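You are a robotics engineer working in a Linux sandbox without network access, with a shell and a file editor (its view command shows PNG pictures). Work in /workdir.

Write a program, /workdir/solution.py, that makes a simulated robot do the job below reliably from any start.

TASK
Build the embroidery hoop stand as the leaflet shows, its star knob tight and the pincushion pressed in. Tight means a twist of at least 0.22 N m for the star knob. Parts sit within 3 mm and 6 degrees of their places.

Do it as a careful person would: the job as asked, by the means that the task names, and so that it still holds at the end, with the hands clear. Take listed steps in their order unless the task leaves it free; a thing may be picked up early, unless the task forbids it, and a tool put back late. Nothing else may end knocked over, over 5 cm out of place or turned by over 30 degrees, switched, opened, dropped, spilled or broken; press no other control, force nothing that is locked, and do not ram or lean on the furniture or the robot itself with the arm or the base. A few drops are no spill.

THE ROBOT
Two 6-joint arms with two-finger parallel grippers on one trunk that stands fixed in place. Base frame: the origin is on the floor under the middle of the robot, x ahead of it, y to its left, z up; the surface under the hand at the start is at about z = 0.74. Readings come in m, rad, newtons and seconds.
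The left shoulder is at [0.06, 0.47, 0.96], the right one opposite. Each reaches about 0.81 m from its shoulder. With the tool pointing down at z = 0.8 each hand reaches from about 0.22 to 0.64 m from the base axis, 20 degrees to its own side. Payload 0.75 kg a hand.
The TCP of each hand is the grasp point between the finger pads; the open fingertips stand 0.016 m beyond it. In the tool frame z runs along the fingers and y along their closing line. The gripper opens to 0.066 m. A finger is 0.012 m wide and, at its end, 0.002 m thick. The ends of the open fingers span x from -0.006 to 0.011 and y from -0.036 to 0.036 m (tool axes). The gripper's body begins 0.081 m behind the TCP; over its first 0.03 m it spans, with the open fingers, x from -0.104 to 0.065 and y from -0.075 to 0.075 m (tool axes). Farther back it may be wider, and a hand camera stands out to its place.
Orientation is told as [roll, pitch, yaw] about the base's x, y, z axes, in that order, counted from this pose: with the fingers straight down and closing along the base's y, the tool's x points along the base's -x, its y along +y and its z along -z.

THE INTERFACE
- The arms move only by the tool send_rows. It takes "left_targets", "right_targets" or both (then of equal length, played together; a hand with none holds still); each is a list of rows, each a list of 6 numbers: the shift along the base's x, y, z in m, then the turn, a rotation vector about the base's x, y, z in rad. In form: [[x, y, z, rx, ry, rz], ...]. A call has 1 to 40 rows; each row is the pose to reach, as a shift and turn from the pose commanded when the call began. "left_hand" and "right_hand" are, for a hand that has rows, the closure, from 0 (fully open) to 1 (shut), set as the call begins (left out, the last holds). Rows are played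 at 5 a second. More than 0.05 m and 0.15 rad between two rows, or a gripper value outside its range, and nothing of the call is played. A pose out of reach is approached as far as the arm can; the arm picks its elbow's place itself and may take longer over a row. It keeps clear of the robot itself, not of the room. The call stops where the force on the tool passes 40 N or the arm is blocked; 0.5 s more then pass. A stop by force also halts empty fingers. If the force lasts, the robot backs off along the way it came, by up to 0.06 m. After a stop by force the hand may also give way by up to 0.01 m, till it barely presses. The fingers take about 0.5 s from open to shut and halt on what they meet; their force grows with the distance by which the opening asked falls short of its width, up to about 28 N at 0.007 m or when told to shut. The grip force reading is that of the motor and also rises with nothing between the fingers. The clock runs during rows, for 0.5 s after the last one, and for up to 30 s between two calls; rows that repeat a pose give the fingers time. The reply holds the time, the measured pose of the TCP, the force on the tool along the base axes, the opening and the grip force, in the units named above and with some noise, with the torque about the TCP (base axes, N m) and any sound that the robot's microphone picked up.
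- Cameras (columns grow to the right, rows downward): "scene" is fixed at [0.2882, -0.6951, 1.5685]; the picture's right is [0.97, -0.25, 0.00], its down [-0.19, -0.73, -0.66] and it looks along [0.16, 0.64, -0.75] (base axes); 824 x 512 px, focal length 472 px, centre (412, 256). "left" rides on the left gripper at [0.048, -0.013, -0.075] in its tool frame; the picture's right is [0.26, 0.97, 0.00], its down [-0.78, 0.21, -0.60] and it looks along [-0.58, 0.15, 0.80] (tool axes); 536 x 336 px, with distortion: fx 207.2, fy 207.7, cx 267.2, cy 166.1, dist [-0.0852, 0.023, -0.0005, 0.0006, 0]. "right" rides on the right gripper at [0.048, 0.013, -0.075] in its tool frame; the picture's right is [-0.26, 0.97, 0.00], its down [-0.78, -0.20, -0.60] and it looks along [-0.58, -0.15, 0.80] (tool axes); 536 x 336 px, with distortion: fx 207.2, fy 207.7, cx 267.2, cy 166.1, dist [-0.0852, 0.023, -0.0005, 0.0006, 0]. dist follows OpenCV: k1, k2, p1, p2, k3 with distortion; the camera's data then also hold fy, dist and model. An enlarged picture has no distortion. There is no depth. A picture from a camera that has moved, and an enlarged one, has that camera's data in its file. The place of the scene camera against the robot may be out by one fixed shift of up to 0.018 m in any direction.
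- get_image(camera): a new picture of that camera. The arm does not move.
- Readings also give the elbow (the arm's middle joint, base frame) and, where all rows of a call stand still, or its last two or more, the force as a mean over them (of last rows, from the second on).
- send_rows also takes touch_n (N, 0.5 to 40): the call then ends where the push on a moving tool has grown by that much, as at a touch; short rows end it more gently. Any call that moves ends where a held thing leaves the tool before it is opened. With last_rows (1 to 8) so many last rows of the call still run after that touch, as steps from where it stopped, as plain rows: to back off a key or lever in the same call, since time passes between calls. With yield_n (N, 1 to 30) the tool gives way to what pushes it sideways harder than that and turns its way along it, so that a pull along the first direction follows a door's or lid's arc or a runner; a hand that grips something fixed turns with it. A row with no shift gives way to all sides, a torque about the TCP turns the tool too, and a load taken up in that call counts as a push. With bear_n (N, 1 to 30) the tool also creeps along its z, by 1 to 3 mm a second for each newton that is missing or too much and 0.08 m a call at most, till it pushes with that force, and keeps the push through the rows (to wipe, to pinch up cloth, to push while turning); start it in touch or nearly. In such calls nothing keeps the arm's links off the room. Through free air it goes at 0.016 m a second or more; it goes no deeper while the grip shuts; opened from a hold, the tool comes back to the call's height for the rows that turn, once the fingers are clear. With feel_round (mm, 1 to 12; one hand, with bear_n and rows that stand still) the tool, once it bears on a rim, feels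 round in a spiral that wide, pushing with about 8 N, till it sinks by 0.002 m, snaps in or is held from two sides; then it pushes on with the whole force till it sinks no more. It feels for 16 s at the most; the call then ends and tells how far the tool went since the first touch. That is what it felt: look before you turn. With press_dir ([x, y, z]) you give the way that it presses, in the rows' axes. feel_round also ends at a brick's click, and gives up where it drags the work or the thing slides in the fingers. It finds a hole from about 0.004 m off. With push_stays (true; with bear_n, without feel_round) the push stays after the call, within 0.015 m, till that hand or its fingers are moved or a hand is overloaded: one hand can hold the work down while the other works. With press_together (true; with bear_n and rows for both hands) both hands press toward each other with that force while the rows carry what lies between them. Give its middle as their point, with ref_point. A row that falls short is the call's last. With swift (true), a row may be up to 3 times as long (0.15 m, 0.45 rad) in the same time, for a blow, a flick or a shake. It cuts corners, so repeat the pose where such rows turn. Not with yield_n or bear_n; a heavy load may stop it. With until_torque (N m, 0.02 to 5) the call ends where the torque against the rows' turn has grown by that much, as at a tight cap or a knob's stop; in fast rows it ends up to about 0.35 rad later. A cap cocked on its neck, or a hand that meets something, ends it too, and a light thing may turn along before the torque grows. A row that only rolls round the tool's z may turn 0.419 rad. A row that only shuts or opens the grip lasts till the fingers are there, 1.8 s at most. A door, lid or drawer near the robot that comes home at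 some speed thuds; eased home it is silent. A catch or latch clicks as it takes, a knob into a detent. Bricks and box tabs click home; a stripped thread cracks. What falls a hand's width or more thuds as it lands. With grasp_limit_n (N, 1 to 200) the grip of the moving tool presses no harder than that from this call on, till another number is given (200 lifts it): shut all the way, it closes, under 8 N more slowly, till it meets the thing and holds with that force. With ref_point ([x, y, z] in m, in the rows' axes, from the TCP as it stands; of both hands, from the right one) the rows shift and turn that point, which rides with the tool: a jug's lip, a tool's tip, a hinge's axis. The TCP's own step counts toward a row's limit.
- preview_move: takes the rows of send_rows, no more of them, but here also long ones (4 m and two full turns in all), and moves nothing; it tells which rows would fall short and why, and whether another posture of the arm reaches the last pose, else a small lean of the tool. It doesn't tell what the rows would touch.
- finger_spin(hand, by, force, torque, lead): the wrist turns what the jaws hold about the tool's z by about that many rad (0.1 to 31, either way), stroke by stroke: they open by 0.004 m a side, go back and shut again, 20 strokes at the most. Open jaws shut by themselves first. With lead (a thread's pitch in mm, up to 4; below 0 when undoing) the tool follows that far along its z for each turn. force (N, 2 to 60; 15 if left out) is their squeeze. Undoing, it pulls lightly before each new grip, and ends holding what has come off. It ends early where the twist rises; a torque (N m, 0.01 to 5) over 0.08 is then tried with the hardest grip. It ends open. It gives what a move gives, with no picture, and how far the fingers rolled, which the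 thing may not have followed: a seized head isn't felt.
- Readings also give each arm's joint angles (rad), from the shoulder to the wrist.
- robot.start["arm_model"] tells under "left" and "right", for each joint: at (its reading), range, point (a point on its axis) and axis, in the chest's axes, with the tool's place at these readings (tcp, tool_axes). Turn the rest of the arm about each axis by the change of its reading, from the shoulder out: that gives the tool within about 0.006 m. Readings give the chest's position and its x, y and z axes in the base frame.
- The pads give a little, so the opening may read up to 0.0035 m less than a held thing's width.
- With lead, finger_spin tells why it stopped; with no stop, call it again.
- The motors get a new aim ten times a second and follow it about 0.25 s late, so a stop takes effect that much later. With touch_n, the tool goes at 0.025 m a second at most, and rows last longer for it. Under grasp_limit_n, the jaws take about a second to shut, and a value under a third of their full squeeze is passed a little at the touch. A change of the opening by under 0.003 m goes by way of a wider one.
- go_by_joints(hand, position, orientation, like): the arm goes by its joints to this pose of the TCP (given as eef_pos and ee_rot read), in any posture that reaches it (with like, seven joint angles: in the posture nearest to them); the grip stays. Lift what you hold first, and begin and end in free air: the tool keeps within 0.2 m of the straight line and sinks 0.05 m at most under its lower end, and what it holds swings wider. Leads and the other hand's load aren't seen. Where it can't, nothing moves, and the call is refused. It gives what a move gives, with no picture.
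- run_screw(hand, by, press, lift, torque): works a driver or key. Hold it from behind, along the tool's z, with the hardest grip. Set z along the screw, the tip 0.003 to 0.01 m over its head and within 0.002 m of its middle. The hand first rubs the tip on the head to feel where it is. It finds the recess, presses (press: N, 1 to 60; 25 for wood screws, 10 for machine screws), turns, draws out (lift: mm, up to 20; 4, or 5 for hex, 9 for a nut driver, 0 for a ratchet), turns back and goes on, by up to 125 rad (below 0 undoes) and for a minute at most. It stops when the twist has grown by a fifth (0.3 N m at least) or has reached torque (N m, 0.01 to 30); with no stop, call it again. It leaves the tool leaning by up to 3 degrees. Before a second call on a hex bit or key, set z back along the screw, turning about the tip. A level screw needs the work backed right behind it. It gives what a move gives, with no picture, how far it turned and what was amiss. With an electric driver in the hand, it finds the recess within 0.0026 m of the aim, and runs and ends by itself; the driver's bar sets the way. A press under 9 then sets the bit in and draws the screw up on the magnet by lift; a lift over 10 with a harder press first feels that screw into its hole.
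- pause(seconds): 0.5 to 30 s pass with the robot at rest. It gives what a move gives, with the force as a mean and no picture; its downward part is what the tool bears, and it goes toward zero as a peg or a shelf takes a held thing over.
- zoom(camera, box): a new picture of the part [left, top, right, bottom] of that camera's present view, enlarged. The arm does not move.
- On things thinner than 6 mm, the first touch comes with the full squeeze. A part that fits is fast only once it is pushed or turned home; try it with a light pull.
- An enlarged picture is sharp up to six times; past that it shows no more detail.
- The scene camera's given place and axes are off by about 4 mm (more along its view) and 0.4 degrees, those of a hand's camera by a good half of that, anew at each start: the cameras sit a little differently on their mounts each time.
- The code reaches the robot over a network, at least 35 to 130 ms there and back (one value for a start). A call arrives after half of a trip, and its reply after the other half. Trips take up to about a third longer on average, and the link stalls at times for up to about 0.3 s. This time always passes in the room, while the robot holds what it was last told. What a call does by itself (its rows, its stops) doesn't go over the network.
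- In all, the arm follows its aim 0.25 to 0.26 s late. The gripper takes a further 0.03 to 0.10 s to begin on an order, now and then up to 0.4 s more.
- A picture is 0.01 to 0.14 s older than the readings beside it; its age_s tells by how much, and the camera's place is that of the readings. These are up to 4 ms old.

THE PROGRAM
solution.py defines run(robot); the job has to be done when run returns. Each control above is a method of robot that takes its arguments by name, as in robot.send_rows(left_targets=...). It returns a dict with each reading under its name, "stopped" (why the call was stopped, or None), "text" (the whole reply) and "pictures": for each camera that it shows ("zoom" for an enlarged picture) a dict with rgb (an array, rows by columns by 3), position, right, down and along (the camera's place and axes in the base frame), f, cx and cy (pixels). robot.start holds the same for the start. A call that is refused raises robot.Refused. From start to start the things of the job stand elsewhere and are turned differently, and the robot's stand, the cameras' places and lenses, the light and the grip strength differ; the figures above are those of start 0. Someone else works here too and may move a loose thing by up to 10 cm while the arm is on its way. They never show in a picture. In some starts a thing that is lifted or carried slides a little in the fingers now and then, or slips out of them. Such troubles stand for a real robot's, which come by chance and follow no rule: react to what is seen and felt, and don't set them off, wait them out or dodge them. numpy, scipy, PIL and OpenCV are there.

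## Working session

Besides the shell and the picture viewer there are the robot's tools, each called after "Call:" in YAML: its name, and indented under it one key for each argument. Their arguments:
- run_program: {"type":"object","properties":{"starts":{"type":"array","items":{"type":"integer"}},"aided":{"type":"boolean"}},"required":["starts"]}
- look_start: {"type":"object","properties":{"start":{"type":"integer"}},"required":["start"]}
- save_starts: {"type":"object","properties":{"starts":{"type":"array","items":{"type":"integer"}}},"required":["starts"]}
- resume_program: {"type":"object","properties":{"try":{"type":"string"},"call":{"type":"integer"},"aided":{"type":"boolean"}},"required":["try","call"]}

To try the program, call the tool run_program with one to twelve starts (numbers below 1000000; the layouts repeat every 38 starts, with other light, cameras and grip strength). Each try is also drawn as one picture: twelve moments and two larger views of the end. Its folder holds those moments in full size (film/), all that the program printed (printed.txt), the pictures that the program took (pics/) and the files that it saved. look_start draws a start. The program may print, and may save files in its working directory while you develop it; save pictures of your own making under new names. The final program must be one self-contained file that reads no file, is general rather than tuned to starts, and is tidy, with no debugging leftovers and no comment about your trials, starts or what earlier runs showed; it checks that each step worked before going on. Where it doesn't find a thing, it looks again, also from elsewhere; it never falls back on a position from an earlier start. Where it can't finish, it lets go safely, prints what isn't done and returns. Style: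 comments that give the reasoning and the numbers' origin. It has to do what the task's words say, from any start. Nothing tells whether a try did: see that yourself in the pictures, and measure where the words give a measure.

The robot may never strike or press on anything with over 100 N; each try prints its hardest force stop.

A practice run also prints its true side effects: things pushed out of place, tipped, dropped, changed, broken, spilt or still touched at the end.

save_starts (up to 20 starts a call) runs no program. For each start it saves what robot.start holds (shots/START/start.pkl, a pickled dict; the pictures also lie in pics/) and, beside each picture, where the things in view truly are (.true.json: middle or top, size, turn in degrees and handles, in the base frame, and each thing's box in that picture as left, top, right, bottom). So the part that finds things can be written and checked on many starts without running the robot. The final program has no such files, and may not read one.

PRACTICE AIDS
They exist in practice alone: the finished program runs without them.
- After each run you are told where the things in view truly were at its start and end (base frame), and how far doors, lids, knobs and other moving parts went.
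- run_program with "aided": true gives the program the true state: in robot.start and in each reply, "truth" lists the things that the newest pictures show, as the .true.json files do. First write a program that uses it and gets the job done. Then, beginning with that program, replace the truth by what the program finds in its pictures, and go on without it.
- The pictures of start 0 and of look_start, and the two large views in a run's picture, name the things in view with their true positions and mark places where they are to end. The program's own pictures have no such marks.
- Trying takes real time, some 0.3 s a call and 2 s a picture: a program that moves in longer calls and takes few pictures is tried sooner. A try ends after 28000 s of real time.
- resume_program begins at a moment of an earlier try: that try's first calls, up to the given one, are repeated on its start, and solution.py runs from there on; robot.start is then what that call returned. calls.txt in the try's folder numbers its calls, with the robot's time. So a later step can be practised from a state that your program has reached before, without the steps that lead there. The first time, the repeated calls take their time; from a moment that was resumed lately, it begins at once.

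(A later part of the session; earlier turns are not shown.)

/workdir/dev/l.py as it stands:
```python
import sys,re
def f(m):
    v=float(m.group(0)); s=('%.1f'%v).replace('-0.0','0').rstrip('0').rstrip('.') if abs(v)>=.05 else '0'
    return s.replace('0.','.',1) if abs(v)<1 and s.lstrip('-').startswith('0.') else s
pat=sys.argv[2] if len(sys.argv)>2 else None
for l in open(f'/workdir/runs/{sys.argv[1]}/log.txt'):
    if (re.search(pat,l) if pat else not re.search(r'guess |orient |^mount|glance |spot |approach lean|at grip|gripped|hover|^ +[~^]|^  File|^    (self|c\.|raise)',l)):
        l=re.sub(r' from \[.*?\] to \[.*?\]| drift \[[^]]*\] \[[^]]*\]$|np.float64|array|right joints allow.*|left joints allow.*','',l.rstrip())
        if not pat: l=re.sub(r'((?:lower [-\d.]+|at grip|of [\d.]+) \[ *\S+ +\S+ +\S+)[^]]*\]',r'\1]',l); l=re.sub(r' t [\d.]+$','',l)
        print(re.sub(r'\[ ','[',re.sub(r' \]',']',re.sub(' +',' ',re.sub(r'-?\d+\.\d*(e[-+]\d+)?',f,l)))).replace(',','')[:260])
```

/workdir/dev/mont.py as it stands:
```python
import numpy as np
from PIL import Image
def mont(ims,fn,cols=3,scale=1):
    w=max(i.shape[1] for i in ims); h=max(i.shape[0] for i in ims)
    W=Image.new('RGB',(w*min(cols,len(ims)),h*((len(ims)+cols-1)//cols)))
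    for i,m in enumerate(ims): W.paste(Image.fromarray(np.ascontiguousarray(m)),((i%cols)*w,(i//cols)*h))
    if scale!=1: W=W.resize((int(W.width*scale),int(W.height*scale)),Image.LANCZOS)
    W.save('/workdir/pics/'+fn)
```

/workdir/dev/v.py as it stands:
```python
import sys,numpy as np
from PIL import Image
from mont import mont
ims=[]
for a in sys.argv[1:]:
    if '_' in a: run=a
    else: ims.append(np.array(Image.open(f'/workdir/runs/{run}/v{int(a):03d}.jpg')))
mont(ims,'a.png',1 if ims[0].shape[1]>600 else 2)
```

View /workdir/runs/023_start0/film.png

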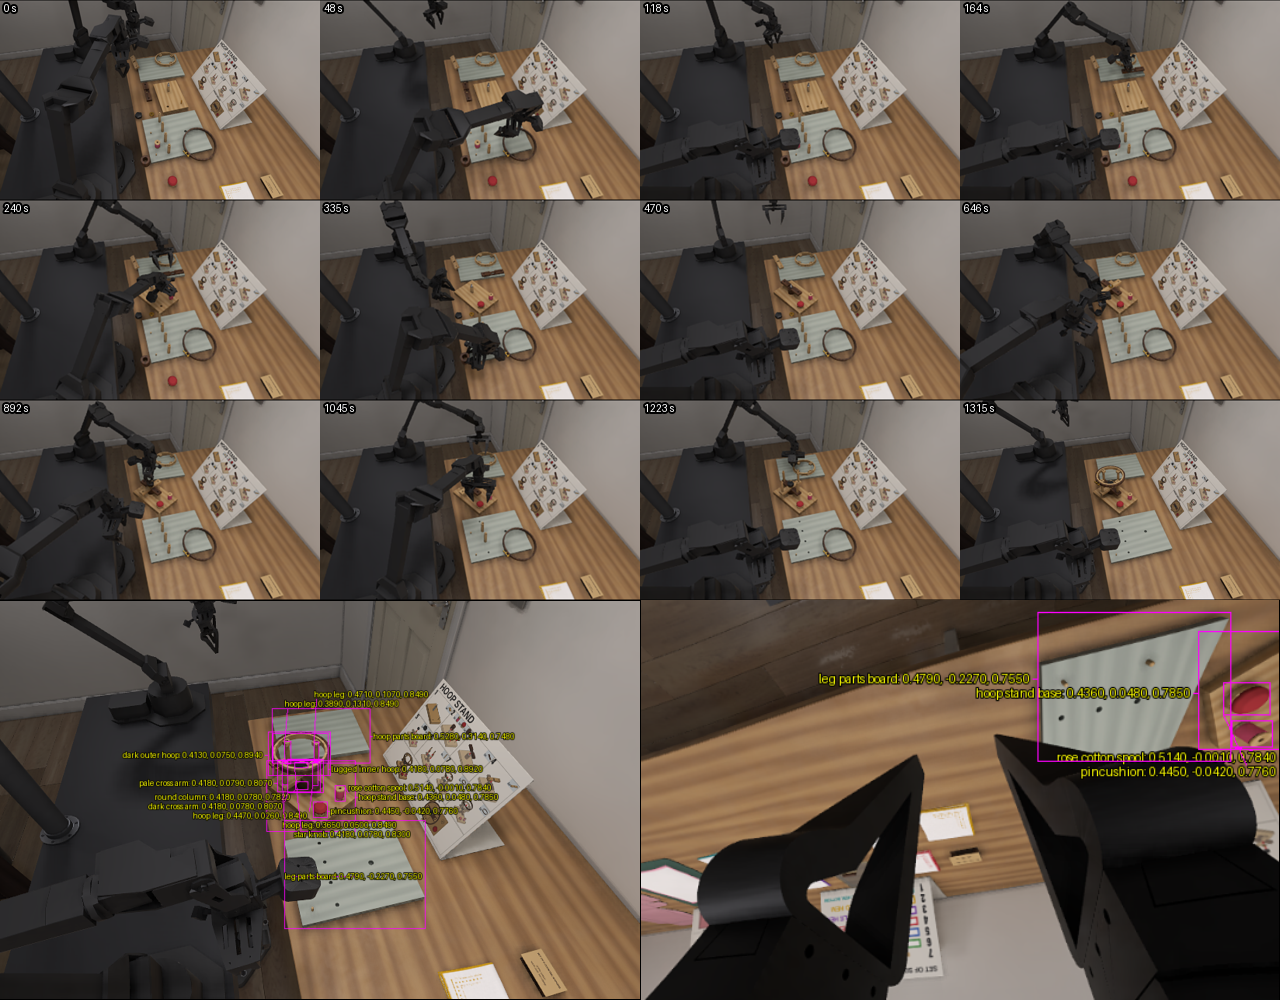

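```bash
cd /workdir; for s in 0 1 2 3 5 6 11 12 13 17; do echo "#### $s"; python dev/l.py 023_start$s '==|TROUBLE|STOCK' | awk '/== tighten/{if(!t)print "== tighten..."; t=1; next} /slid off/{exit} {print}' | sed -E 's/^v[0-9]+//; s/== (carry )?//; s/ call [0-9]+//; s/ cost//; s/ gates/ G/; s/ tilt / /; s/left/L/; s/right/R/; s/ t ([0-9]+)\.?[0-9]*/ @\1/' | cut -c1-200 | tr '\n' ';'; echo; done
```

```text
#### 0
STOCK;dark arm 2.9 L 10 @133;drag .6 L 20 @169;spool 1 R 30 G @194;pincushion .2 R 10 G @240;press 20 .2 R 10 @293;column 1.2 R 30 G @319;dark arm .5 L 10 G @381;pale arm 1.9 L 20 G @433;TROUBLE the pale arm has slipped out of the fingers @454;pale arm .7 L 10 G @529;washer 1.9 R 30 G @576;knob .4 L 10 G @621;tighten...;leg 2.5 R 45 G @940;leg 1.8 R 40 G @992;leg .8 R 20 G @1037;leg .5 R 20 G @1084;inner hoop .2 L 0 G @1129;TROUBLE the inner hoop is not where it was @1137;inner hoop .2 L 0 G @1208;outer hoop 1.4 R 20 G @1247;
#### 1
STOCK pale arm .8 [0 0 0] 8/0;drag .5 R 20 @71;spool .2 R 10 G @122;pincushion .1 R 0 G @179;press 20 .1 R 0 @228;column 3.9 R 45 G @250;dark arm .9 L 20 G @303;pale arm inf L 80 G @354;shove pale arm L [-9.3 0 -.1] @354;pale arm 3.8 R 30 G @417;washer 1 R 10 G @481;knob .6 R 20 G @514;TROUBLE the knob is not seen where it should be @547;knob 1 R 20 @556;knob .3 R 10 G @568;tighten...;
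#### 2
STOCK;knob 2.4 L 30 @68;column 2.2 L 20 @129;drag 1.8 R 40 @156;spool .1 R 0 G @183;pincushion .3 R 0 G @226;press 20 .1 R 0 @270;press 27 .1 R 0 @298;column 1.2 L 30 G @326;dark arm 1.7 L 30 G @377;pale arm 2.4 L 40 G @413;washer 1 R 10 G @458;knob 1.2 L 30 G @508;tighten...;
#### 3
STOCK;drag .8 L 20 @130;spool .2 R 10 G @162;pincushion 8.2 L 50 G @208;press 20 .1 R 0 @254;column .5 R 10 G @288;dark arm .4 L 0 G @348;pale arm .7 L 10 G @400;washer 1.1 R 10 G @478;knob .4 R 10 G @525;tighten...;
#### 5
STOCK knob .6 [-3 -2 -2] 5/0; washer .8 [-3 -2 0] tilt 0/0;drag 1 L 30 @159;spool .1 R 0 G @193;TROUBLE the spool is not where it was @202;spool .1 R 0 G @242;pincushion .3 R 0 G @283;press 20 .1 R 0 @317;column .3 R 10 G @339;dark arm .5 L 10 G @397;pale arm inf L 80 G @448;shove pale arm L [-16.6 -4.9 -8.2] @448;pale arm inf L 80 G @505;shove pale arm L [-14.4 -4.8 -9.5] @505;pale arm inf L 80 G @566;shove pale arm L [-7.5 -2.5 0] @566;pale arm 1.8 L 0 G @627;washer 1.1 R 10 G @687;knob .4 R 10 G @732;tighten...;
#### 6
STOCK column .5 [-69 -370 7] 74/0;drag .5 L 20 @314;spool 1 R 30 G @343;TROUBLE the spool is not where it was @349;spool 1 R 30 G @399;TROUBLE the spool is not where it was @406;spool 1 R 30 G @449;pincushion .2 R 10 G @494;press 20 .2 R 10 @543;column .2 L 10 G @567;dark arm .4 L 0 G @628;pale arm .5 L 0 G @661;washer 2.3 R 30 G @711;knob 1.8 R 30 G @754;tighten...;leg 2.6 R 45 G @1093;leg 2.5 R 45 G @1140;leg 1 R 30 G @1180;leg .8 R 20 G @1232;inner hoop .2 L 0 G @1287;outer hoop 5.9 R 0 @1328;outer hoop 1.6 R 30 G @1363;
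#### 11
STOCK;drag .5 L 20 @72;spool 1.2 L 30 G @129;pincushion .2 L 10 G @168;press 20 .2 L 10 @204;column 4.3 R 10 @227;column .1 L 0 G @257;dark arm .4 L 0 G @313;pale arm .7 L 10 G @352;washer 1.7 L 20 G @408;knob 4.5 R 10 @453;knob .2 L 0 G @485;tighten...;
#### 12
STOCK;drag .1 L 10 @129;spool 1.5 R 30 G @156;pincushion .7 R 20 G @213;press 20 .6 R 20 @249;column .2 R 10 G @272;dark arm .4 L 0 G @317;pale arm .7 L 10 G @364;washer 1 R 10 G @415;knob 14.8 R 80 G @457;TROUBLE the knob is not where it was @466;knob 14.5 R 80 G @509;tighten...;
#### 13
STOCK washer .6 [228 -178 7] 109/42;drag .2 L 10 @292;spool 1.3 R 30 G @324;pincushion .4 R 10 G @368;press 20 .2 R 10 @405;column .2 R 10 G @433;dark arm .4 L 0 G @485;pale arm .7 L 10 G @542;washer .8 R 10 G @587;knob .2 R 10 G @634;tighten...;
#### 17
STOCK knob .6 [0 -1 -1] 53/54;drag .4 L 10 @133;spool .2 R 10 G @163;pincushion .1 R 0 G @210;press 20 .1 R 0 @249;column .9 R 20 G @274;dark arm .4 L 0 G @338;pale arm .7 L 10 G @391;washer 1 L 10 G @446;knob 2.1 R 40 G @498;tighten...;leg 1.8 R 40 G @830;leg 1.6 R 30 G @875;leg .5 R 20 G @912;leg .2 R 10 G @957;inner hoop .2 L 0 G @1001;outer hoop 1 R 20 G @1050;
```

```bash
cd /workdir; cat src/h_find.py
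```

```text
# ---------------------------------------------------------------- finding things

AREA = grid(np.linspace(0.22, 0.76, 12), np.linspace(-0.6, 0.6, 25), [TABLE_Z + 0.02])  # what the hands can reach
# The kit, the easiest to find first.
KIT = ["board", "board", "base", "outer hoop", "inner hoop", "pincushion", "spool", "dark arm", "knob", "column",
       "leg", "leg", "leg", "leg", "pale arm", "washer"]
# Views of the work area for each hand: x, y towards its own side, bearing towards the
# middle, tilt, distance. They work every joint, so that the arm's errors can be told apart.
SURVEY = [(0.39, 0.27, -25, -30, 0.32), (0.49, 0.06, -85, -15, 0.28), (0.36, 0.12, -15, 15, 0.30),
          (0.32, 0.17, 10, 10, 0.31), (0.31, 0.21, 45, 15, 0.34), (0.52, 0.04, 40, 20, 0.33),
          (0.45, 0.42, 100, 0, 0.31), (0.48, 0.48, 100, 5, 0.30)]
# A guess's merit: chance agreement stays under the first, a thing in plain view gets over the second.
DOUBTFUL, SURE = 0.42, 0.64


class Finder(Cell):
    """Finds the kit on the table, and finds things again that have moved."""

    def __init__(self, robot):
        super().__init__(robot)
        self.casts, self.brink, self.holes = {}, None, []

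    def tiles(self):
        """The work area in enlarged pictures from the fixed camera, at about 1.6 pixels a millimetre."""
        lens = self.robot.start["pictures"]["scene"]
        whole = View(lens, self.scene)
        uv, depth = whole.project(AREA)
        uv = uv[whole.holds(uv)]
        span = whole.size / np.clip(1600 * np.median(depth) / lens["f"], 1, 6)
        low, high = np.maximum(uv.min(0) - 8, 0), np.minimum(uv.max(0) + 8, whole.size) - span
        counts = np.ceil(np.maximum(high - low, 0) / (0.95 * span)).astype(int) + 1
        views = []
        for corner in grid(*map(np.linspace, low, high, counts)).clip(0, whole.size - span):
            if ((uv > corner) & (uv < corner + span)).all(1).any():
                box = [int(v) for v in (*corner, *(corner + span))]
                views.append(View(self.robot.zoom(camera="scene", box=box)["pictures"]["zoom"], self.scene))
        return views

    def sighting(self, hand, T):
        self.travel(hand, T, **hand.jaws(OPEN))
        return self.snap(hand.camera), hand.q

    def survey(self, hand):
        """Views of the work area by one hand, each with the joints' readings."""
        side = np.sign(hand.shoulder[1])
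        tools = [hand.viewing(np.array([x, side * y, TABLE_Z]), -side * bearing * DEG, tilt * DEG, distance)
                 for x, y, bearing, tilt, distance in SURVEY]
        sightings = [self.sighting(hand, tool) for tool in tools]
        self.retire(hand)
        self.seat_camera(hand, [view for view, _ in sightings])
        for view, q in sightings:
            hand.stand_at(q)
            self.keep(view)
        hand.note(hand.reply)
        return sightings

    def seat_camera(self, hand, views):
        """Find how the hand's camera sits on its mount, from the fingertips in its pictures."""
        search(views[:3], hand.tips, hand.camera, spread(2.5, 0.2), hand.pieces, (2, 1, 0.5))
        fit = Fit(views, hand.tips, {hand.camera: spread(2.5, 0.1)}, hand.pieces, (1.5, 0.8, 0.5), {hand.camera: hand.told_mount})
        #D log('mount', twist_between(hand.told_mount, hand.camera.local) / spread(1, 1), np.array(fit.support(*hand.tips)))

    def orient(self, hand, view, q, least=0.45, surprise=6.0):
        """Find where a kept picture was taken from by the known things in it, and learn the arm's errors from that."""
        marks, stance, doubt = self.standing(), view.camera.parent, hand.uncertainty(q)
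        stance.local = expected = hand.truly(q, hand.errors)
        search([view], marks, stance, doubt, marks, (12, 6, 6, 3, 3, 1.5))
        fit = Fit([view], marks, {stance: 3 * doubt}, marks)
        share, visible = fit.support(*marks)
        #D log('   orient', hand.name, '%.2f %d' % (share, visible), twist_between(expected, stance.T) / spread(1, 1), doubt / spread(1, 1))
        good = share > least and visible > 40 and (np.abs(twist_between(expected, stance.T)) < surprise * doubt).all()
        if good:
            hand.learn(q, stance.T, fit.covariance(stance))
        return good

    def calibrate(self, hand, sightings):
        """Learn an arm's errors from its survey. Gives the views that agree on them."""

        def agreeing(first):
            """Clear matches are taken first; what they teach narrows the search in the other pictures."""
            hand.errors, hand.doubt, views = np.zeros(22), np.eye(22), []
            for least in (0.65, 0.45):
                views += [view for view, q in sightings[first:] + sightings[:first]
                          if view not in views and self.orient(hand, view, q, least, 3.2)]
            return views

        counts = {}
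        for first in (0, 3, 6, 1, 4):  # one false match early on misleads the rest: then begin elsewhere
            views = agreeing(first)
            counts[first] = len(views)
            if len(views) >= len(sightings) - 1:
                break
        else:
            views = agreeing(max(counts, key=counts.get))
        #D log('calibrated', hand.name, counts, 'rms', np.sqrt(np.mean([(twist_between(hand.truly(q, hand.errors), v.camera.parent.T) / spread(1, 1)) ** 2 for v, q in sightings if v in views], 0)))
        hand.note(hand.reply)
        return views

    def freedom(self, body, shift=3):
        """The spread of a loose thing's pose: one that lies flat can only slide."""
        yaw = shift * MM / body.shape.radius / DEG
        return lying(shift, yaw) if tilt_of(body.T) < 0.5 * DEG else spread(shift, yaw)

    def settle(self, body):
        """Lay a thing that is within 2.5 mm of lying flat exactly on what is under it, or into its hole."""
        x, y, z = body.T[:3, 3]
        tenon = TENONS.get(body.name, 0) * MM
        floor = TABLE_Z + max([0] + [SLABS[slab.name] * MM - tenon for slab in self.standing(body)
                                     if slab.name in SLABS and slab.distance([(x, y, TABLE_Z + 8 * MM)])[0] < 0])
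        if body.name in SLABS or max(abs(z - floor) - tenon / 4, tilt_of(body.T) * body.shape.radius) < 2.5 * MM:
            body.local = upright((x, y, floor), yaw_of(body.T))

    def examine(self, body, views, evidence, sigma=None):
        """Fit a guess to the eight best views. Gives its merit, from its edges and its paint."""
        worth = [view.holds(view.project(body.points)[0]).mean() * view.f / length(view.eye - body.centre)
                 for view in views]
        views = [views[i] for i in np.argsort(worth)[-8:] if worth[i] > 0]
        doubt = spread(2.5, 2.5 * MM / body.shape.radius / DEG) if sigma is None else sigma
        seen = [body] + [Body(part.name, part.shape, inverse(self.astray[0].T) @ part.T, body) for part in self.astray[1:]]
        blockers = self.things + seen
        search(views, seen, body, self.freedom(body) if sigma is None else sigma, blockers, (4, 2.5, 1.5, 0.8))
        if body.name in ("inner hoop", "outer hoop", "knob"):
            Fit(views, seen, {body: doubt}, blockers, (2.5, 1.5))
            evidence.spin(body)
        share, visible = Fit(views, seen, {body: doubt}, blockers, (2.5, 1.5, 1, 0.6)).support(*seen)
        paint = evidence.painted(body.shape, body.T[:3, :3], body.T[:3, 3])[0]
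        #D log('      guess', body.name, '%.3f %.2f %d paint %.2f' % (getattr(body, 'merit', 0), share, visible, paint), body.centre / MM, 'tilt %.0f' % (tilt_of(body.T) / DEG))
        return share * visible / (visible + 14) * min(paint / 0.2, 1) + 0.2 * paint

    def recognise(self, name, views, evidence, sigma=None):
        """The named thing at the best of the evidence's guesses, if the pictures bear it out."""
        guesses = evidence.guesses(name, 6 if name in (*SLABS, "knob") else 3)
        if name not in SLABS:  # the cells tell a small thing's place better than its lean
            at = guesses[0].centre * [1, 1, 0]
            at[2] = evidence.floor[evidence.index(at) // evidence.size[2]]
            guesses.append(Body(name, SHAPES[name], pose(swing(guesses[0].T[:3, 2], EZ) @ guesses[0].T[:3, :3], at)))
        if STEEPEST.get(name) == 180:  # and which way up it is least of all
            flip = pose(turn(EX * np.pi), 2 * SHAPES[name].sketch[2][0, :32].mean(0) * EZ)
            guesses += [Body(name, body.shape, body.T @ flip) for body in guesses[:2]]
        homes = [board.T @ pose(at=np.array([k * x, k * y, SLABS["board"] - TENONS[name]]) * MM)
                 for board in self.all("board") for k in (1, -1) for x, y in HOMES.get(name, ())]
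        guesses += [Body(name, SHAPES[name], T) for T in homes
                    if evidence.painted(SHAPES[name], T[:3, :3], T[:3, 3])[0] > 0.15
                    and all(length(T[:3, 3] - body.T[:3, 3]) > 10 * MM for body in self.things)]
        guesses += [Body(name, body.shape, body.T) for body in self.astray[:1]]
        for body in guesses:
            body.merit = self.examine(body, views, evidence, sigma)
        best = max(guesses, key=lambda body: body.merit)
        return best if best.merit > DOUBTFUL else None

    def adjust(self, views, reaches=(2.5, 1.2, 0.6)):
        """Fit all loose things and all cameras to each other."""
        things = self.standing()
        free = {view.camera.parent or view.camera: spread(3, 0.4) for view in views}
        free |= {body: self.freedom(body) for body in things if body.parent is None}
        return Fit(views, things, free, things, reaches)

    def find_slabs(self, tiles):
        """The boards and the base, whose known sizes also tell the fixed camera's true height."""
        evidence = Evidence(tiles, self.casts, AREA.min(0), AREA.max(0), cell=5 * MM)
        for name in KIT[:3]:
            body = self.recognise(name, tiles, evidence, spread(10, 0.5, 2))
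            if body:
                self.things.append(body)
                sight = body.centre - self.scene.T[:3, 3]
                evidence.explain(Body(name, body.shape, shifted(body.T, sight * (TABLE_Z - body.T[2, 3]) / sight[2])))
        if not self.things:
            raise Lost("the kit is not in the fixed camera's view")
        self.scene.local = shifted(self.scene.T, EZ * np.median([TABLE_Z - body.T[2, 3] for body in self.things]))
        for body in self.things:
            self.settle(body)
        self.adjust(tiles, (6, 3, 1.5, 0.8))

    def gather(self, views, low, high, cell=3 * MM):
        """The evidence of the views for anything that is not yet known."""
        evidence = Evidence(views, self.casts, low, high, cell)
        for body in self.standing():
            evidence.explain(body)
        return evidence

    def find_parts(self, views):
        evidence = self.gather(views, AREA.min(0), AREA.max(0))
        self.brink = evidence.brink()
        for name in self.missing():
            body = self.recognise(name, views, evidence)
            if body:
                self.settle(body)
                self.things.append(body)
                evidence.explain(body)

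    def missing(self):
        return [name for i, name in enumerate(KIT) if KIT[:i].count(name) >= len(self.all(name))]

    def fence(self):
        """Keep the hands off the leaflet's easel, which leans back by 36 degrees just beyond the boards."""
        foot = max(body.points[:, 0].max() for body in self.things if body.name in SLABS) / MM + 25
        corners = [(foot + x, y, z) for x, z in ((0, 0), (195, 270), (400, 0)) for y in (-600, 600)]
        self.no_go = [Body("easel", Shape(50).hull(corners, "black").done(), pose(at=TABLE_Z * EZ))]

    def mark_leg_board(self):
        """The board in which the legs stand also has two pegs, on the same side."""
        feet = np.array([leg.T[:3, 3] for leg in self.all("leg")])
        homes = np.c_[HOMES["leg"], [SLABS["board"] - TENONS["leg"]] * 4] * MM

        def misfit(board, yaw):
            return np.median(length(carry(board.T @ upright(0, yaw), homes)[:, None] - feet).min(1))

        board, yaw = min(itertools.product(self.all("board"), (0, np.pi)), key=lambda guess: misfit(*guess))
        board.local = board.T @ upright(0, yaw)
        self.things += [Body("peg", SHAPES["peg"], pose(at=np.r_[at, 0] * MM), board) for at in PEGS]
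        self.holes = [(board, home / MM) for home in homes]

    def take_stock(self):
        for hand in self.hands:
            self.unblock_scene(hand, AREA)
        tiles = [self.keep(view) for view in self.tiles()]
        self.find_slabs(tiles)
        self.fence()
        surveys = {hand: self.survey(hand) for hand in self.hands}

        def aligned():
            return tiles + [view for hand in self.hands for view in self.calibrate(hand, surveys[hand])]

        # The things tell where the cameras were, and the cameras where the things are: go to and fro.
        views = aligned()
        self.adjust(views)
        self.find_parts(views)
        for _ in range(2):
            self.adjust(views)
            views = aligned()
        #D report(self, views)
        for body in list(self.things):
            self.settle(body)
            if body.merit < SURE or tilt_of(body.T) > 15 * DEG:
                self.things.remove(body)
                self.things.append(self.locate(body.name, body.centre))
        for name in self.missing():
            self.things.append(self.locate(name))
        self.fence()
        self.mark_leg_board()

    def look_round(self, centre, radius):
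        """Views of a part of the table from several sides, by the empty hands and the fixed camera."""
        points = centre + grid([-radius, 0, radius], [-radius, 0, radius], [0])
        views, ways = [], [unit(self.scene.T[:3, 3] - centre)]
        for hand in sorted(self.hands, key=lambda hand: -length(hand.shoulder - centre)):
            tools = np.array([hand.viewing(centre, bearing * DEG, tilt * DEG, np.clip(2 * radius, 0.25, 0.33))
                              for bearing in range(0, 360, 20) for tilt in (-20, 0, 15, 30)])
            cost = hand.strain(tools) + np.where(self.clearance(tools, gripper_skin(66), self.standing()) > 15 * MM, 0, np.inf)
            sides = unit((tools @ hand.camera.local)[:, :3, 3] - centre)
            nearer = length(hand.shoulder - centre) <= length(self.other(hand).shoulder - centre)
            for _ in range(5 - len(ways) if nearer or self.other(hand).held else 1):
                if hand.held is None and cost.min() < np.inf:
                    best = np.argmin(0.1 * cost + (sides @ np.array(ways).T).max(1))
                    ways.append(sides[best])
                    cost[sides @ sides[best] > 0.98] = np.inf
                    wide, q = self.sighting(hand, tools[best])
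                    if self.orient(hand, self.keep(wide), q):
                        views.append(self.keep(self.snap(hand.camera, points)))
                        views[-1].camera = wide.camera
            self.unblock_scene(hand, points)
        return views + [self.keep(self.snap(self.scene, points))]

    def look_for(self, name, place, radius):
        centre = np.maximum(place, [-1, -1, TABLE_Z + 0.02])
        views, half = self.look_round(centre, radius), np.array([radius, radius, 0.04])
        body = self.recognise(name, views, self.gather(views, centre - half, centre + half, min(radius / 25, 3 * MM)))
        #D log('  look_for', name, centre, radius, len(views), body and (body.centre / MM, body.merit, tilt_of(body.T) / DEG)); show(Fit(views, [body] * bool(body), {}, self.things, (0.6,)), views, '')
        return body

    def locate(self, name, near=None):
        """Look for a thing where it was, then round about (it may be moved by 0.1 m), then all over the table."""
        close, finds = SHAPES[name].radius + 30 * MM, []
        looks = [(place, 0.2) for place in grid([0.36, 0.6], [-0.13, -0.42, 0.15, 0.42], [TABLE_Z])]
        if near is not None:
            looks.sort(key=lambda look: length(look[0] - near))
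            looks = [(near, close), (near * [1, 1, 0], close + 0.12)] + looks
        for place, radius in looks:
            body = self.look_for(name, place, radius)
            if body and (radius > close or length(body.centre - place) > 25 * MM):
                body = self.look_for(name, body.centre, close)
            if body is None:
                continue
            # A thing that shows poorly is taken once a wider look has turned up nothing better.
            if body.merit > (DOUBTFUL + SURE) / 2 or any(length(body.centre - find) < 4 * MM for find in finds):
                self.settle(body)
                return body
            finds.append(body.centre)
        raise Lost(f"the {name} is nowhere to be seen")

    def find_again(self, body):
        self.astray, before = self.family(body), body.centre
        self.things = [other for other in self.things if other not in self.astray]
        try:
            found = self.locate(body.name, before)
        finally:
            self.things, self.astray = self.things + self.astray, []
        carrier, body.parent, body.local = body.parent, None, found.T
        if length(body.centre - before) < 4 * MM:  # it was there all along, and only shows poorly
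            body.plain *= 0.85
            body.attach(carrier)
```

```bash
cd /workdir; for s in 6 13; do echo "### $s"; python dev/l.py 023_start$s . | awk '/== drag/{exit} {print}' | cut -c1-330 | head -40; done;  python dev/l.py 023_start6 . | awk '/== carry spool/{f=1} /== carry pinc/{exit} f' | cut -c1-250 | head -16
```

```text
### 6
23:07:51
 TOLD 
 TOLD 
 guess board .2 .8 561 paint .6 [496.9 -222.2 732.5] tilt 0
 guess board .2 .7 462 paint .5 [503.4 302.8 731.1] tilt 0
 guess board .1 .7 462 paint .5 [503.4 302.8 731] tilt 0
 guess board .1 .8 561 paint .6 [496.9 -222.2 732.6] tilt 0
 guess board .2 .7 462 paint .5 [503.4 302.8 731.1] tilt 0
 guess board .1 .7 462 paint .5 [503.4 302.9 730.9] tilt 0
 guess board .1 .7 462 paint .5 [503.4 302.8 731] tilt 0
 guess board .1 .6 462 paint .5 [504.9 304.1 729.5] tilt 1
 guess board .1 .5 475 paint .5 [520.7 305.4 762.1] tilt 1
 guess board .1 .7 462 paint .5 [503.4 302.9 731] tilt 0
 guess base .1 .7 583 paint .4 [496.9 32.9 773.4] tilt 0
 guess base .1 .7 589 paint .4 [496.4 32 774.6] tilt 0
 guess base .1 .5 606 paint .3 [495.4 29.2 777] tilt 0
 guess base .1 .7 576 paint .4 [496.7 32.6 773.8] tilt 0
 guess base 0 .7 586 paint .4 [496.5 32.2 774.3] tilt 0
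 guess base 0 .7 583 paint .4 [496.7 32.6 773.9] tilt 0
mount [-3.2 -.5 1.4 .1 0 -.2] [.8 343.3]
mount [2.3 1 1.3 -.1 0 .1] [.8 351.8]
 orient left .8 153 [-5.9 4.8 -.4 -.6 -.7 -1.8] [18.9 21.3 21.7 2.6 3.9 2.9]
 orient left .7 161 [-.2 -.1 -.1 -.2 .1 0] [7.6 5 3.9 1.4 1.3 .5]
 orient left .6 134 [2.2 -4.5 2 -.1 .2 .5] [4.6 6.1 4.5 .8 .7 .7]
 orient left .7 128 [.8 -3.8 4.8 -.1 .5 .3] [4.6 6.8 5.9 .9 .7 .6]
 orient left .7 171 [-.6 1.2 0 0 .3 0] [2 2.8 2.2 .6 .6 .4]
 orient left .8 230 [-.9 .2 -.7 -.1 -.5 -.1] [1.7 2 1.6 .5 .5 .4]
 orient left .7 189 [1.5 4 1.9 -.1 .1 -.2] [1.9 2.6 1.7 .5 .5 .4]
 orient left .7 148 [-.1 -2.4 .9 0 0 -.1] [1.7 1.5 1.6 .4 .4 .4]
 orient left .6 135 [2.1 -1.3 .1 -.1 .2 .3] [1.5 1.6 1.5 .4 .4 .4]
calibrated left {0: 8} rms [.8 .8 .9 0 .2 .1]
 orient right .8 150 [-8.8 4.7 2.2 2.4 .1 -1] [18.9 21.3 21.7 2.6 3.9 2.9]
 orient right .8 130 [.7 -.5 -1.5 -.7 0 0] [7.7 5.1 3.9 1.4 1.4 .5]
 orient right .7 136 [1.3 6.3 -1.5 -1 0 -.8] [4.5 6.1 4.5 .8 .7 .7]
 orient right .7 103 [-.5 -1.3 .2 -.1 -.3 .1] [1.8 2.1 2.1 .5 .5 .4]
 orient right .7 139 [2.1 -2.6 1.3 .7 .1 .1] [1.9 2.1 2.2 .5 .6 .4]
 orient right .7 195 [-1.2 .5 .3 -.1 -.1 .1] [1.6 1.9 1.5 .5 .4 .4]
 orient right .7 154 [1.6 1.4 .1 .2 .2 .2] [1.9 2.5 1.7 .5 .5 .4]
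 orient right .7 131 [1 .6 -.6 .1 .1 .1] [1.7 1.5 1.7 .4 .4 .4]
calibrated right {0: 8} rms [.8 .9 .4 .1 .1 .1]
### 13
23:07:15
 TOLD 
 TOLD 
 guess board .2 .8 456 paint .6 [498.5 -242.3 745.6] tilt 0
 guess board .2 .8 385 paint .5 [500.9 303.4 742] tilt 0
 guess board .1 .8 385 paint .5 [500.9 303.4 742] tilt 0
 guess board .2 .8 456 paint .6 [498.5 -242.3 745.6] tilt 0
 guess board .2 .5 412 paint .6 [455.2 -212.8 776.3] tilt 2
 guess base .1 .8 649 paint .5 [524.8 40.5 782.2] tilt 0
 guess base .1 .2 614 paint .5 [478.8 28.3 794.1] tilt 0
 guess base .1 .3 651 paint .6 [522.7 42.5 789.4] tilt 1
 guess base .1 .5 660 paint .6 [521.9 55 801.6] tilt 1
 guess base .1 .2 604 paint .5 [479.8 20.5 775.6] tilt 1
 guess base .1 .5 654 paint .6 [521.2 44.8 788.9] tilt 2
mount [5.2 -2 -4 .1 0 -.1] [.8 313.5]
mount [-.1 -.7 .1 -.1 0 .2] [.8 339.9]
 orient left .8 168 [7.1 6 6.1 -3.2 1.5 .3] [18.9 21.3 21.7 2.6 3.9 2.9]
 orient left .8 188 [-2.1 -.5 -.2 0 .6 -.1] [7.5 4.9 3.7 1.4 1.4 .5]
 orient left .7 118 [-1 -1.9 -5.5 -1.2 -1 .9] [4.5 6 4.4 .7 .7 .7]
 orient left .8 117 [-1.5 4.3 2.8 0 .2 -.7] [1.8 2.2 2.1 .5 .5 .4]
 orient left .7 163 [.8 -1 0 -.7 -.1 .1] [1.9 2.1 2.1 .5 .6 .4]
 orient left .7 232 [.6 .1 2 .2 -.3 .2] [1.5 1.8 1.4 .5 .4 .4]
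 orient left .6 196 [-2.2 4.6 .3 -.5 -.1 -.1] [1.9 2.4 1.7 .5 .5 .4]
 orient left .7 155 [-2.5 -.7 -1.1 -.4 -.3 -.1] [2 2.5 2 .5 .5 .4]
 orient left .6 196 [-1.3 5 .8 -.3 -.1 -.1] [1.6 1.5 1.4 .4 .4 .4]
calibrated left {0: 7} rms [.9 1.1 2.1 .3 .4 .2]
 orient right .9 94 [1.5 -3.4 -3.9 -4.7 -.1 1.4] [18.9 21.2 21.6 2.6 3.9 2.9]
 orient right .8 133 [.8 6.3 .8 -1.1 -.8 -.4] [7.8 5.1 4.1 1.4 1.4 .5]
 orient right .6 159 [2.4 2 .4 .3 .3 -.8] [4.6 6.1 4.5 .8 .7 .7]
 orient right .7 92 [-.2 -3.4 2 .4 .7 .2] [4.8 6.8 5.9 .9 .7 .6]
 orient right .6 148 [-1.6 0 -1.4 -.1 0 .2] [2 2.7 2.2 .6 .7 .4]
 orient right .7 175 [-4.8 3 .4 -.4 -.5 -.2] [2.1 2.3 1.7 .6 .6 .4]
 orient right .6 173 [1 -8.5 6.2 -.6 -.2 .4] [2.5 3 1.8 .6 .5 .4]
 orient right .6 163 [-2.9 -1.4 1 -.4 -.2 -.1] [2.7 3.1 2.1 .6 .5 .4]
 orient right .6 157 [3 3 2.8 -.2 .6 -.5] [1.6 1.9 1.5 .4 .5 .4]
 orient right .6 148 [.5 -2.3 -1.2 .4 0 .3] [1.6 1.6 2 .4 .5 .4]
 orient right .6 172 [2 -7.9 6.3 -.6 -.4 .4] [1.9 2.5 1.7 .5 .5 .4]
 orient right .6 163 [-.9 -.8 1.7 -.5 -.3 0] [2 2.6 2 .5 .5 .4]
calibrated right {0: 7} rms [1.2 2.1 1.2 .3 .3 .2]
 guess outer hoop .2 .8 656 paint .5 [557.5 -247.1 761.5] tilt 0
== carry spool cost 1 right tilt 30 gates call 162 t 343.7
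v9 glance spool [45 158.5 45 158.5] drift [-.1 -.3 .5 -.3 .2 0] moved [.1 .8 0 .1 -.1 4.1]
TROUBLE the spool is not where it was t 349.4
 orient right .7 76 [-.1 -1.2 .5 .7 -.3 .6] [1.2 1.2 1.2 .4 .4 .3]
 orient right .8 298 [-.2 .2 -1.4 .1 .2 -.1] [1.2 1.2 1.2 .4 .4 .3]
 orient right .8 181 [-.5 .5 -.1 0 -.1 -.2] [1.3 1.3 1.3 .4 .4 .4]
 orient right .9 39 [0 -.1 -.3 .1 -.1 .1] [1.2 1.2 1.2 .4 .4 .3]
 guess spool .2 .6 408 paint .5 [370.3 -408.3 759.2] tilt 0
 guess spool 0 .6 408 paint .5 [370.3 -408.3 759.2] tilt 0
 guess spool 0 .6 408 paint .5 [370.3 -408.3 759.2] tilt 0
 look_for spool [.4 -.4 .8] .1 4 (([370.3 -408.3 759.2]) (.7) (.4))
v10== carry spool cost 1 right tilt 30 gates call 187 t 399.8
v11 glance spool [44.9 160.4 44.9 160.4] drift [0 -.2 .5 -.4 .2 0] moved [0 .6 0 .1 0 3.6]
TROUBLE the spool is not where it was t 406.6
 orient right .8 75 [-.1 -1.1 .3 .6 -.4 .6] [1.2 1.2 1.2 .4 .4 .3]
 orient right .8 303 [-.2 .3 -1.3 .1 .2 -.1] [1.2 1.2 1.2 .4 .4 .3]Traceback (most recent call last):
  File "/workdir/dev/l.py", line 10, in <module>
    print(re.sub(r'\[ ','[',re.sub(r' \]',']',re.sub(' +',' ',re.sub(r'-?\d+\.\d*(e[-+]\d+)?',f,l)))).replace(',','')[:260])
    ~~~~~^^^^^^^^^^^^^^^^^^^^^^^^^^^^^^^^^^^^^^^^^^^^^^^^^^^^^^^^^^^^^^^^^^^^^^^^^^^^^^^^^^^^^^^^^^^^^^^^^^^^^^^^^^^^^^^^^^^
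BrokenPipeError: [Errno 32] Broken pipe
Traceback (most recent call last):
  File "/workdir/dev/l.py", line 10, in <module>
    print(re.sub(r'\[ ','[',re.sub(r' \]',']',re.sub(' +',' ',re.sub(r'-?\d+\.\d*(e[-+]\d+)?',f,l)))).replace(',','')[:260])
    ~~~~~^^^^^^^^^^^^^^^^^^^^^^^^^^^^^^^^^^^^^^^^^^^^^^^^^^^^^^^^^^^^^^^^^^^^^^^^^^^^^^^^^^^^^^^^^^^^^^^^^^^^^^^^^^^^^^^^^^^
BrokenPipeError: [Errno 32] Broken pipe
Traceback (most recent call last):
  File "/workdir/dev/l.py", line 10, in <module>
    print(re.sub(r'\[ ','[',re.sub(r' \]',']',re.sub(' +',' ',re.sub(r'-?\d+\.\d*(e[-+]\d+)?',f,l)))).replace(',','')[:260])
    ~~~~~^^^^^^^^^^^^^^^^^^^^^^^^^^^^^^^^^^^^^^^^^^^^^^^^^^^^^^^^^^^^^^^^^^^^^^^^^^^^^^^^^^^^^^^^^^^^^^^^^^^^^^^^^^^^^^^^^^^
BrokenPipeError: [Errno 32] Broken pipe
```

```bash
cd /workdir; sed -i '1i import signal; signal.signal(signal.SIGPIPE, signal.SIG_DFL)' dev/l.py; for s in 6 13; do echo "### $s"; python dev/l.py 023_start$s 'look_for|STOCK|== drag' | awk '/== drag/{exit} {print}' | cut -c1-130; done; python dev/l.py 023_start6 'guess column' | head -5;  python dev/l.py 023_start13 'guess washer' | head -6; python dev/v.py 023_start6 9 7
```

```text
### 6
STOCK column .5 [-69 -370 7] tilt 74/0
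 look_for column [.3 -.3 .8] .1 5 None
 look_for column [.3 -.3 .8] .2 5 None
 look_for column [.4 -.4 .8] .2 5 None
 look_for column [.4 -.1 .8] .2 5 (([330.1 57.1 758.4]) (.8) (.2))
 look_for column [.3 .1 .8] .1 5 (([330.5 57.4 758]) (.8) (.2))
 look_for washer [.3 -.1 .8] 0 5 (([336.2 -149.9 752.7]) (.7) (48.6))
### 13
STOCK washer .6 [228 -178 7] tilt 109/42
 look_for washer [.6 -.6 .8] 0 4 None
 look_for washer [.6 -.6 .8] .2 4 (([592.8 -538.3 747.3]) (.5) (108))
 look_for washer [.6 -.5 .8] 0 4 None
 look_for washer [.6 -.4 .8] .2 5 (([593.4 -533 744.2]) (.6) (101.5))
 look_for washer [.6 -.5 .8] 0 4 None
 look_for washer [.4 -.4 .8] .2 5 (([359.9 -372.4  750.4]) (.8) (43.4))
 look_for washer [.4 -.4 .8] 0 5 (([360.2 -372.5  751]) (.8) (43.8))
 guess column .1 .4 326 paint .5 [259.5 -307.4 764.8] tilt 74
 guess column .1 .4 275 paint .5 [259.6 -269.8 762.9] tilt 75
 guess column .1 .4 299 paint .4 [258.3 -345.7 763.4] tilt 78
 guess column 0 .1 411 paint .5 [255.1 -306.7 756.9] tilt 3
 guess column .1 .2 412 paint .4 [262.9 -290.9 752] tilt 76
 guess washer .1 .5 81 paint .4 [591.6 -533.5 752.4] tilt 110
 guess washer .1 .6 87 paint .4 [589.5 -548.1 755.3] tilt 109
 guess washer .1 .6 84 paint .3 [589.8 -569.4 748.8] tilt 73
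 guess washer 0 .3 94 paint .2 [601.8 -527.6 742.2] tilt 9
 guess washer .1 .3 185 paint .2 [591.2 -544.3 749.8] tilt 105
 guess washer .1 .2 189 paint .2 [594.3 -541.4 750.2] tilt 91
```

View /workdir/pics/a.png

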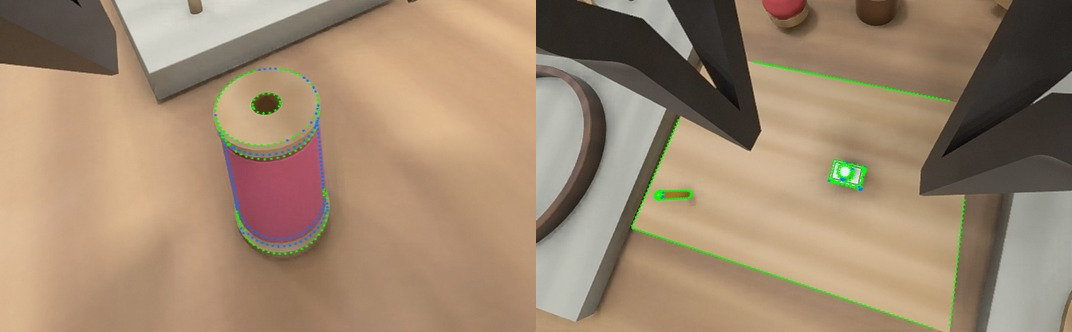

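```bash
cd /workdir; sed -n 56,83p src/c_parts.py; ls runs/023_start6/pics | awk -F_ '$1>=162 && $1<=167'; python - <<'E'
import cv2,glob
f=sorted(glob.glob('runs/023_start6/pics/16[3-6]_zoom.png'))[0]
a=cv2.imread(f); print(a.shape)
b=cv2.imread('runs/023_start6/v009.jpg')
a=cv2.resize(a[::-1,::-1],(536,332))
import numpy as np
cv2.imwrite('pics/a.png',np.hstack([cv2.resize(m[55:270,195:345],None,fx=3.4,fy=3.4,interpolation=cv2.INTER_CUBIC) for m in (a,b)]))
E
```

```text
def spool_shape():
    return (Shape(1.5).rod(13, 0, 3.1, "wood", bore=3.5).rod(10, 3.1, 36.9, "rose", bore=3.5)
            .rod(12.4, 5.2, 34.8, "rose", bore=3.5).rod(13, 36.9, 40, "wood", bore=3.5).done())


def leg_shape():
    return (Shape(1.5).rod(4, 0, 11, "wood", bevel=(1, 0)).rod(7, 11, 82, "wood")
            .rod(4, 82, 92, "wood", bevel=(0, 1)).done())


SHAPES = {
    "base": base_shape(),
    "board": Shape(5).box((-120, 120), (-150, 150), (0, 16), "green").done(),
    "peg": Shape(2).rod(3.2, 16, 29, "wood").done(),
    "spool": spool_shape(),
    "pincushion": cushion_shape(),
    "column": Shape(2).rod(20.8, 0, 36, "dark", bore=11.1).done(),
    "dark arm": cross_arm_shape("dark", notch=(7, 14), web=(0, 7), slot=(9.45, 6.45)),
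    "pale arm": cross_arm_shape("wood", notch=(0, 7), web=(7, 14), slot=(6.45, 9.45)),
    "washer": Shape(1.5).rod(13.6, 0, 6, "brass", bore=4.25).done(),
    "knob": knob_shape(),
    "leg": leg_shape(),
    "inner hoop": inner_hoop_shape(),
    "outer hoop": outer_hoop_shape(),
}

162_zoom.json
162_zoom.png
163_zoom.json
163_zoom.png
167_zoom.json
167_zoom.png
(332, 536, 3)
```

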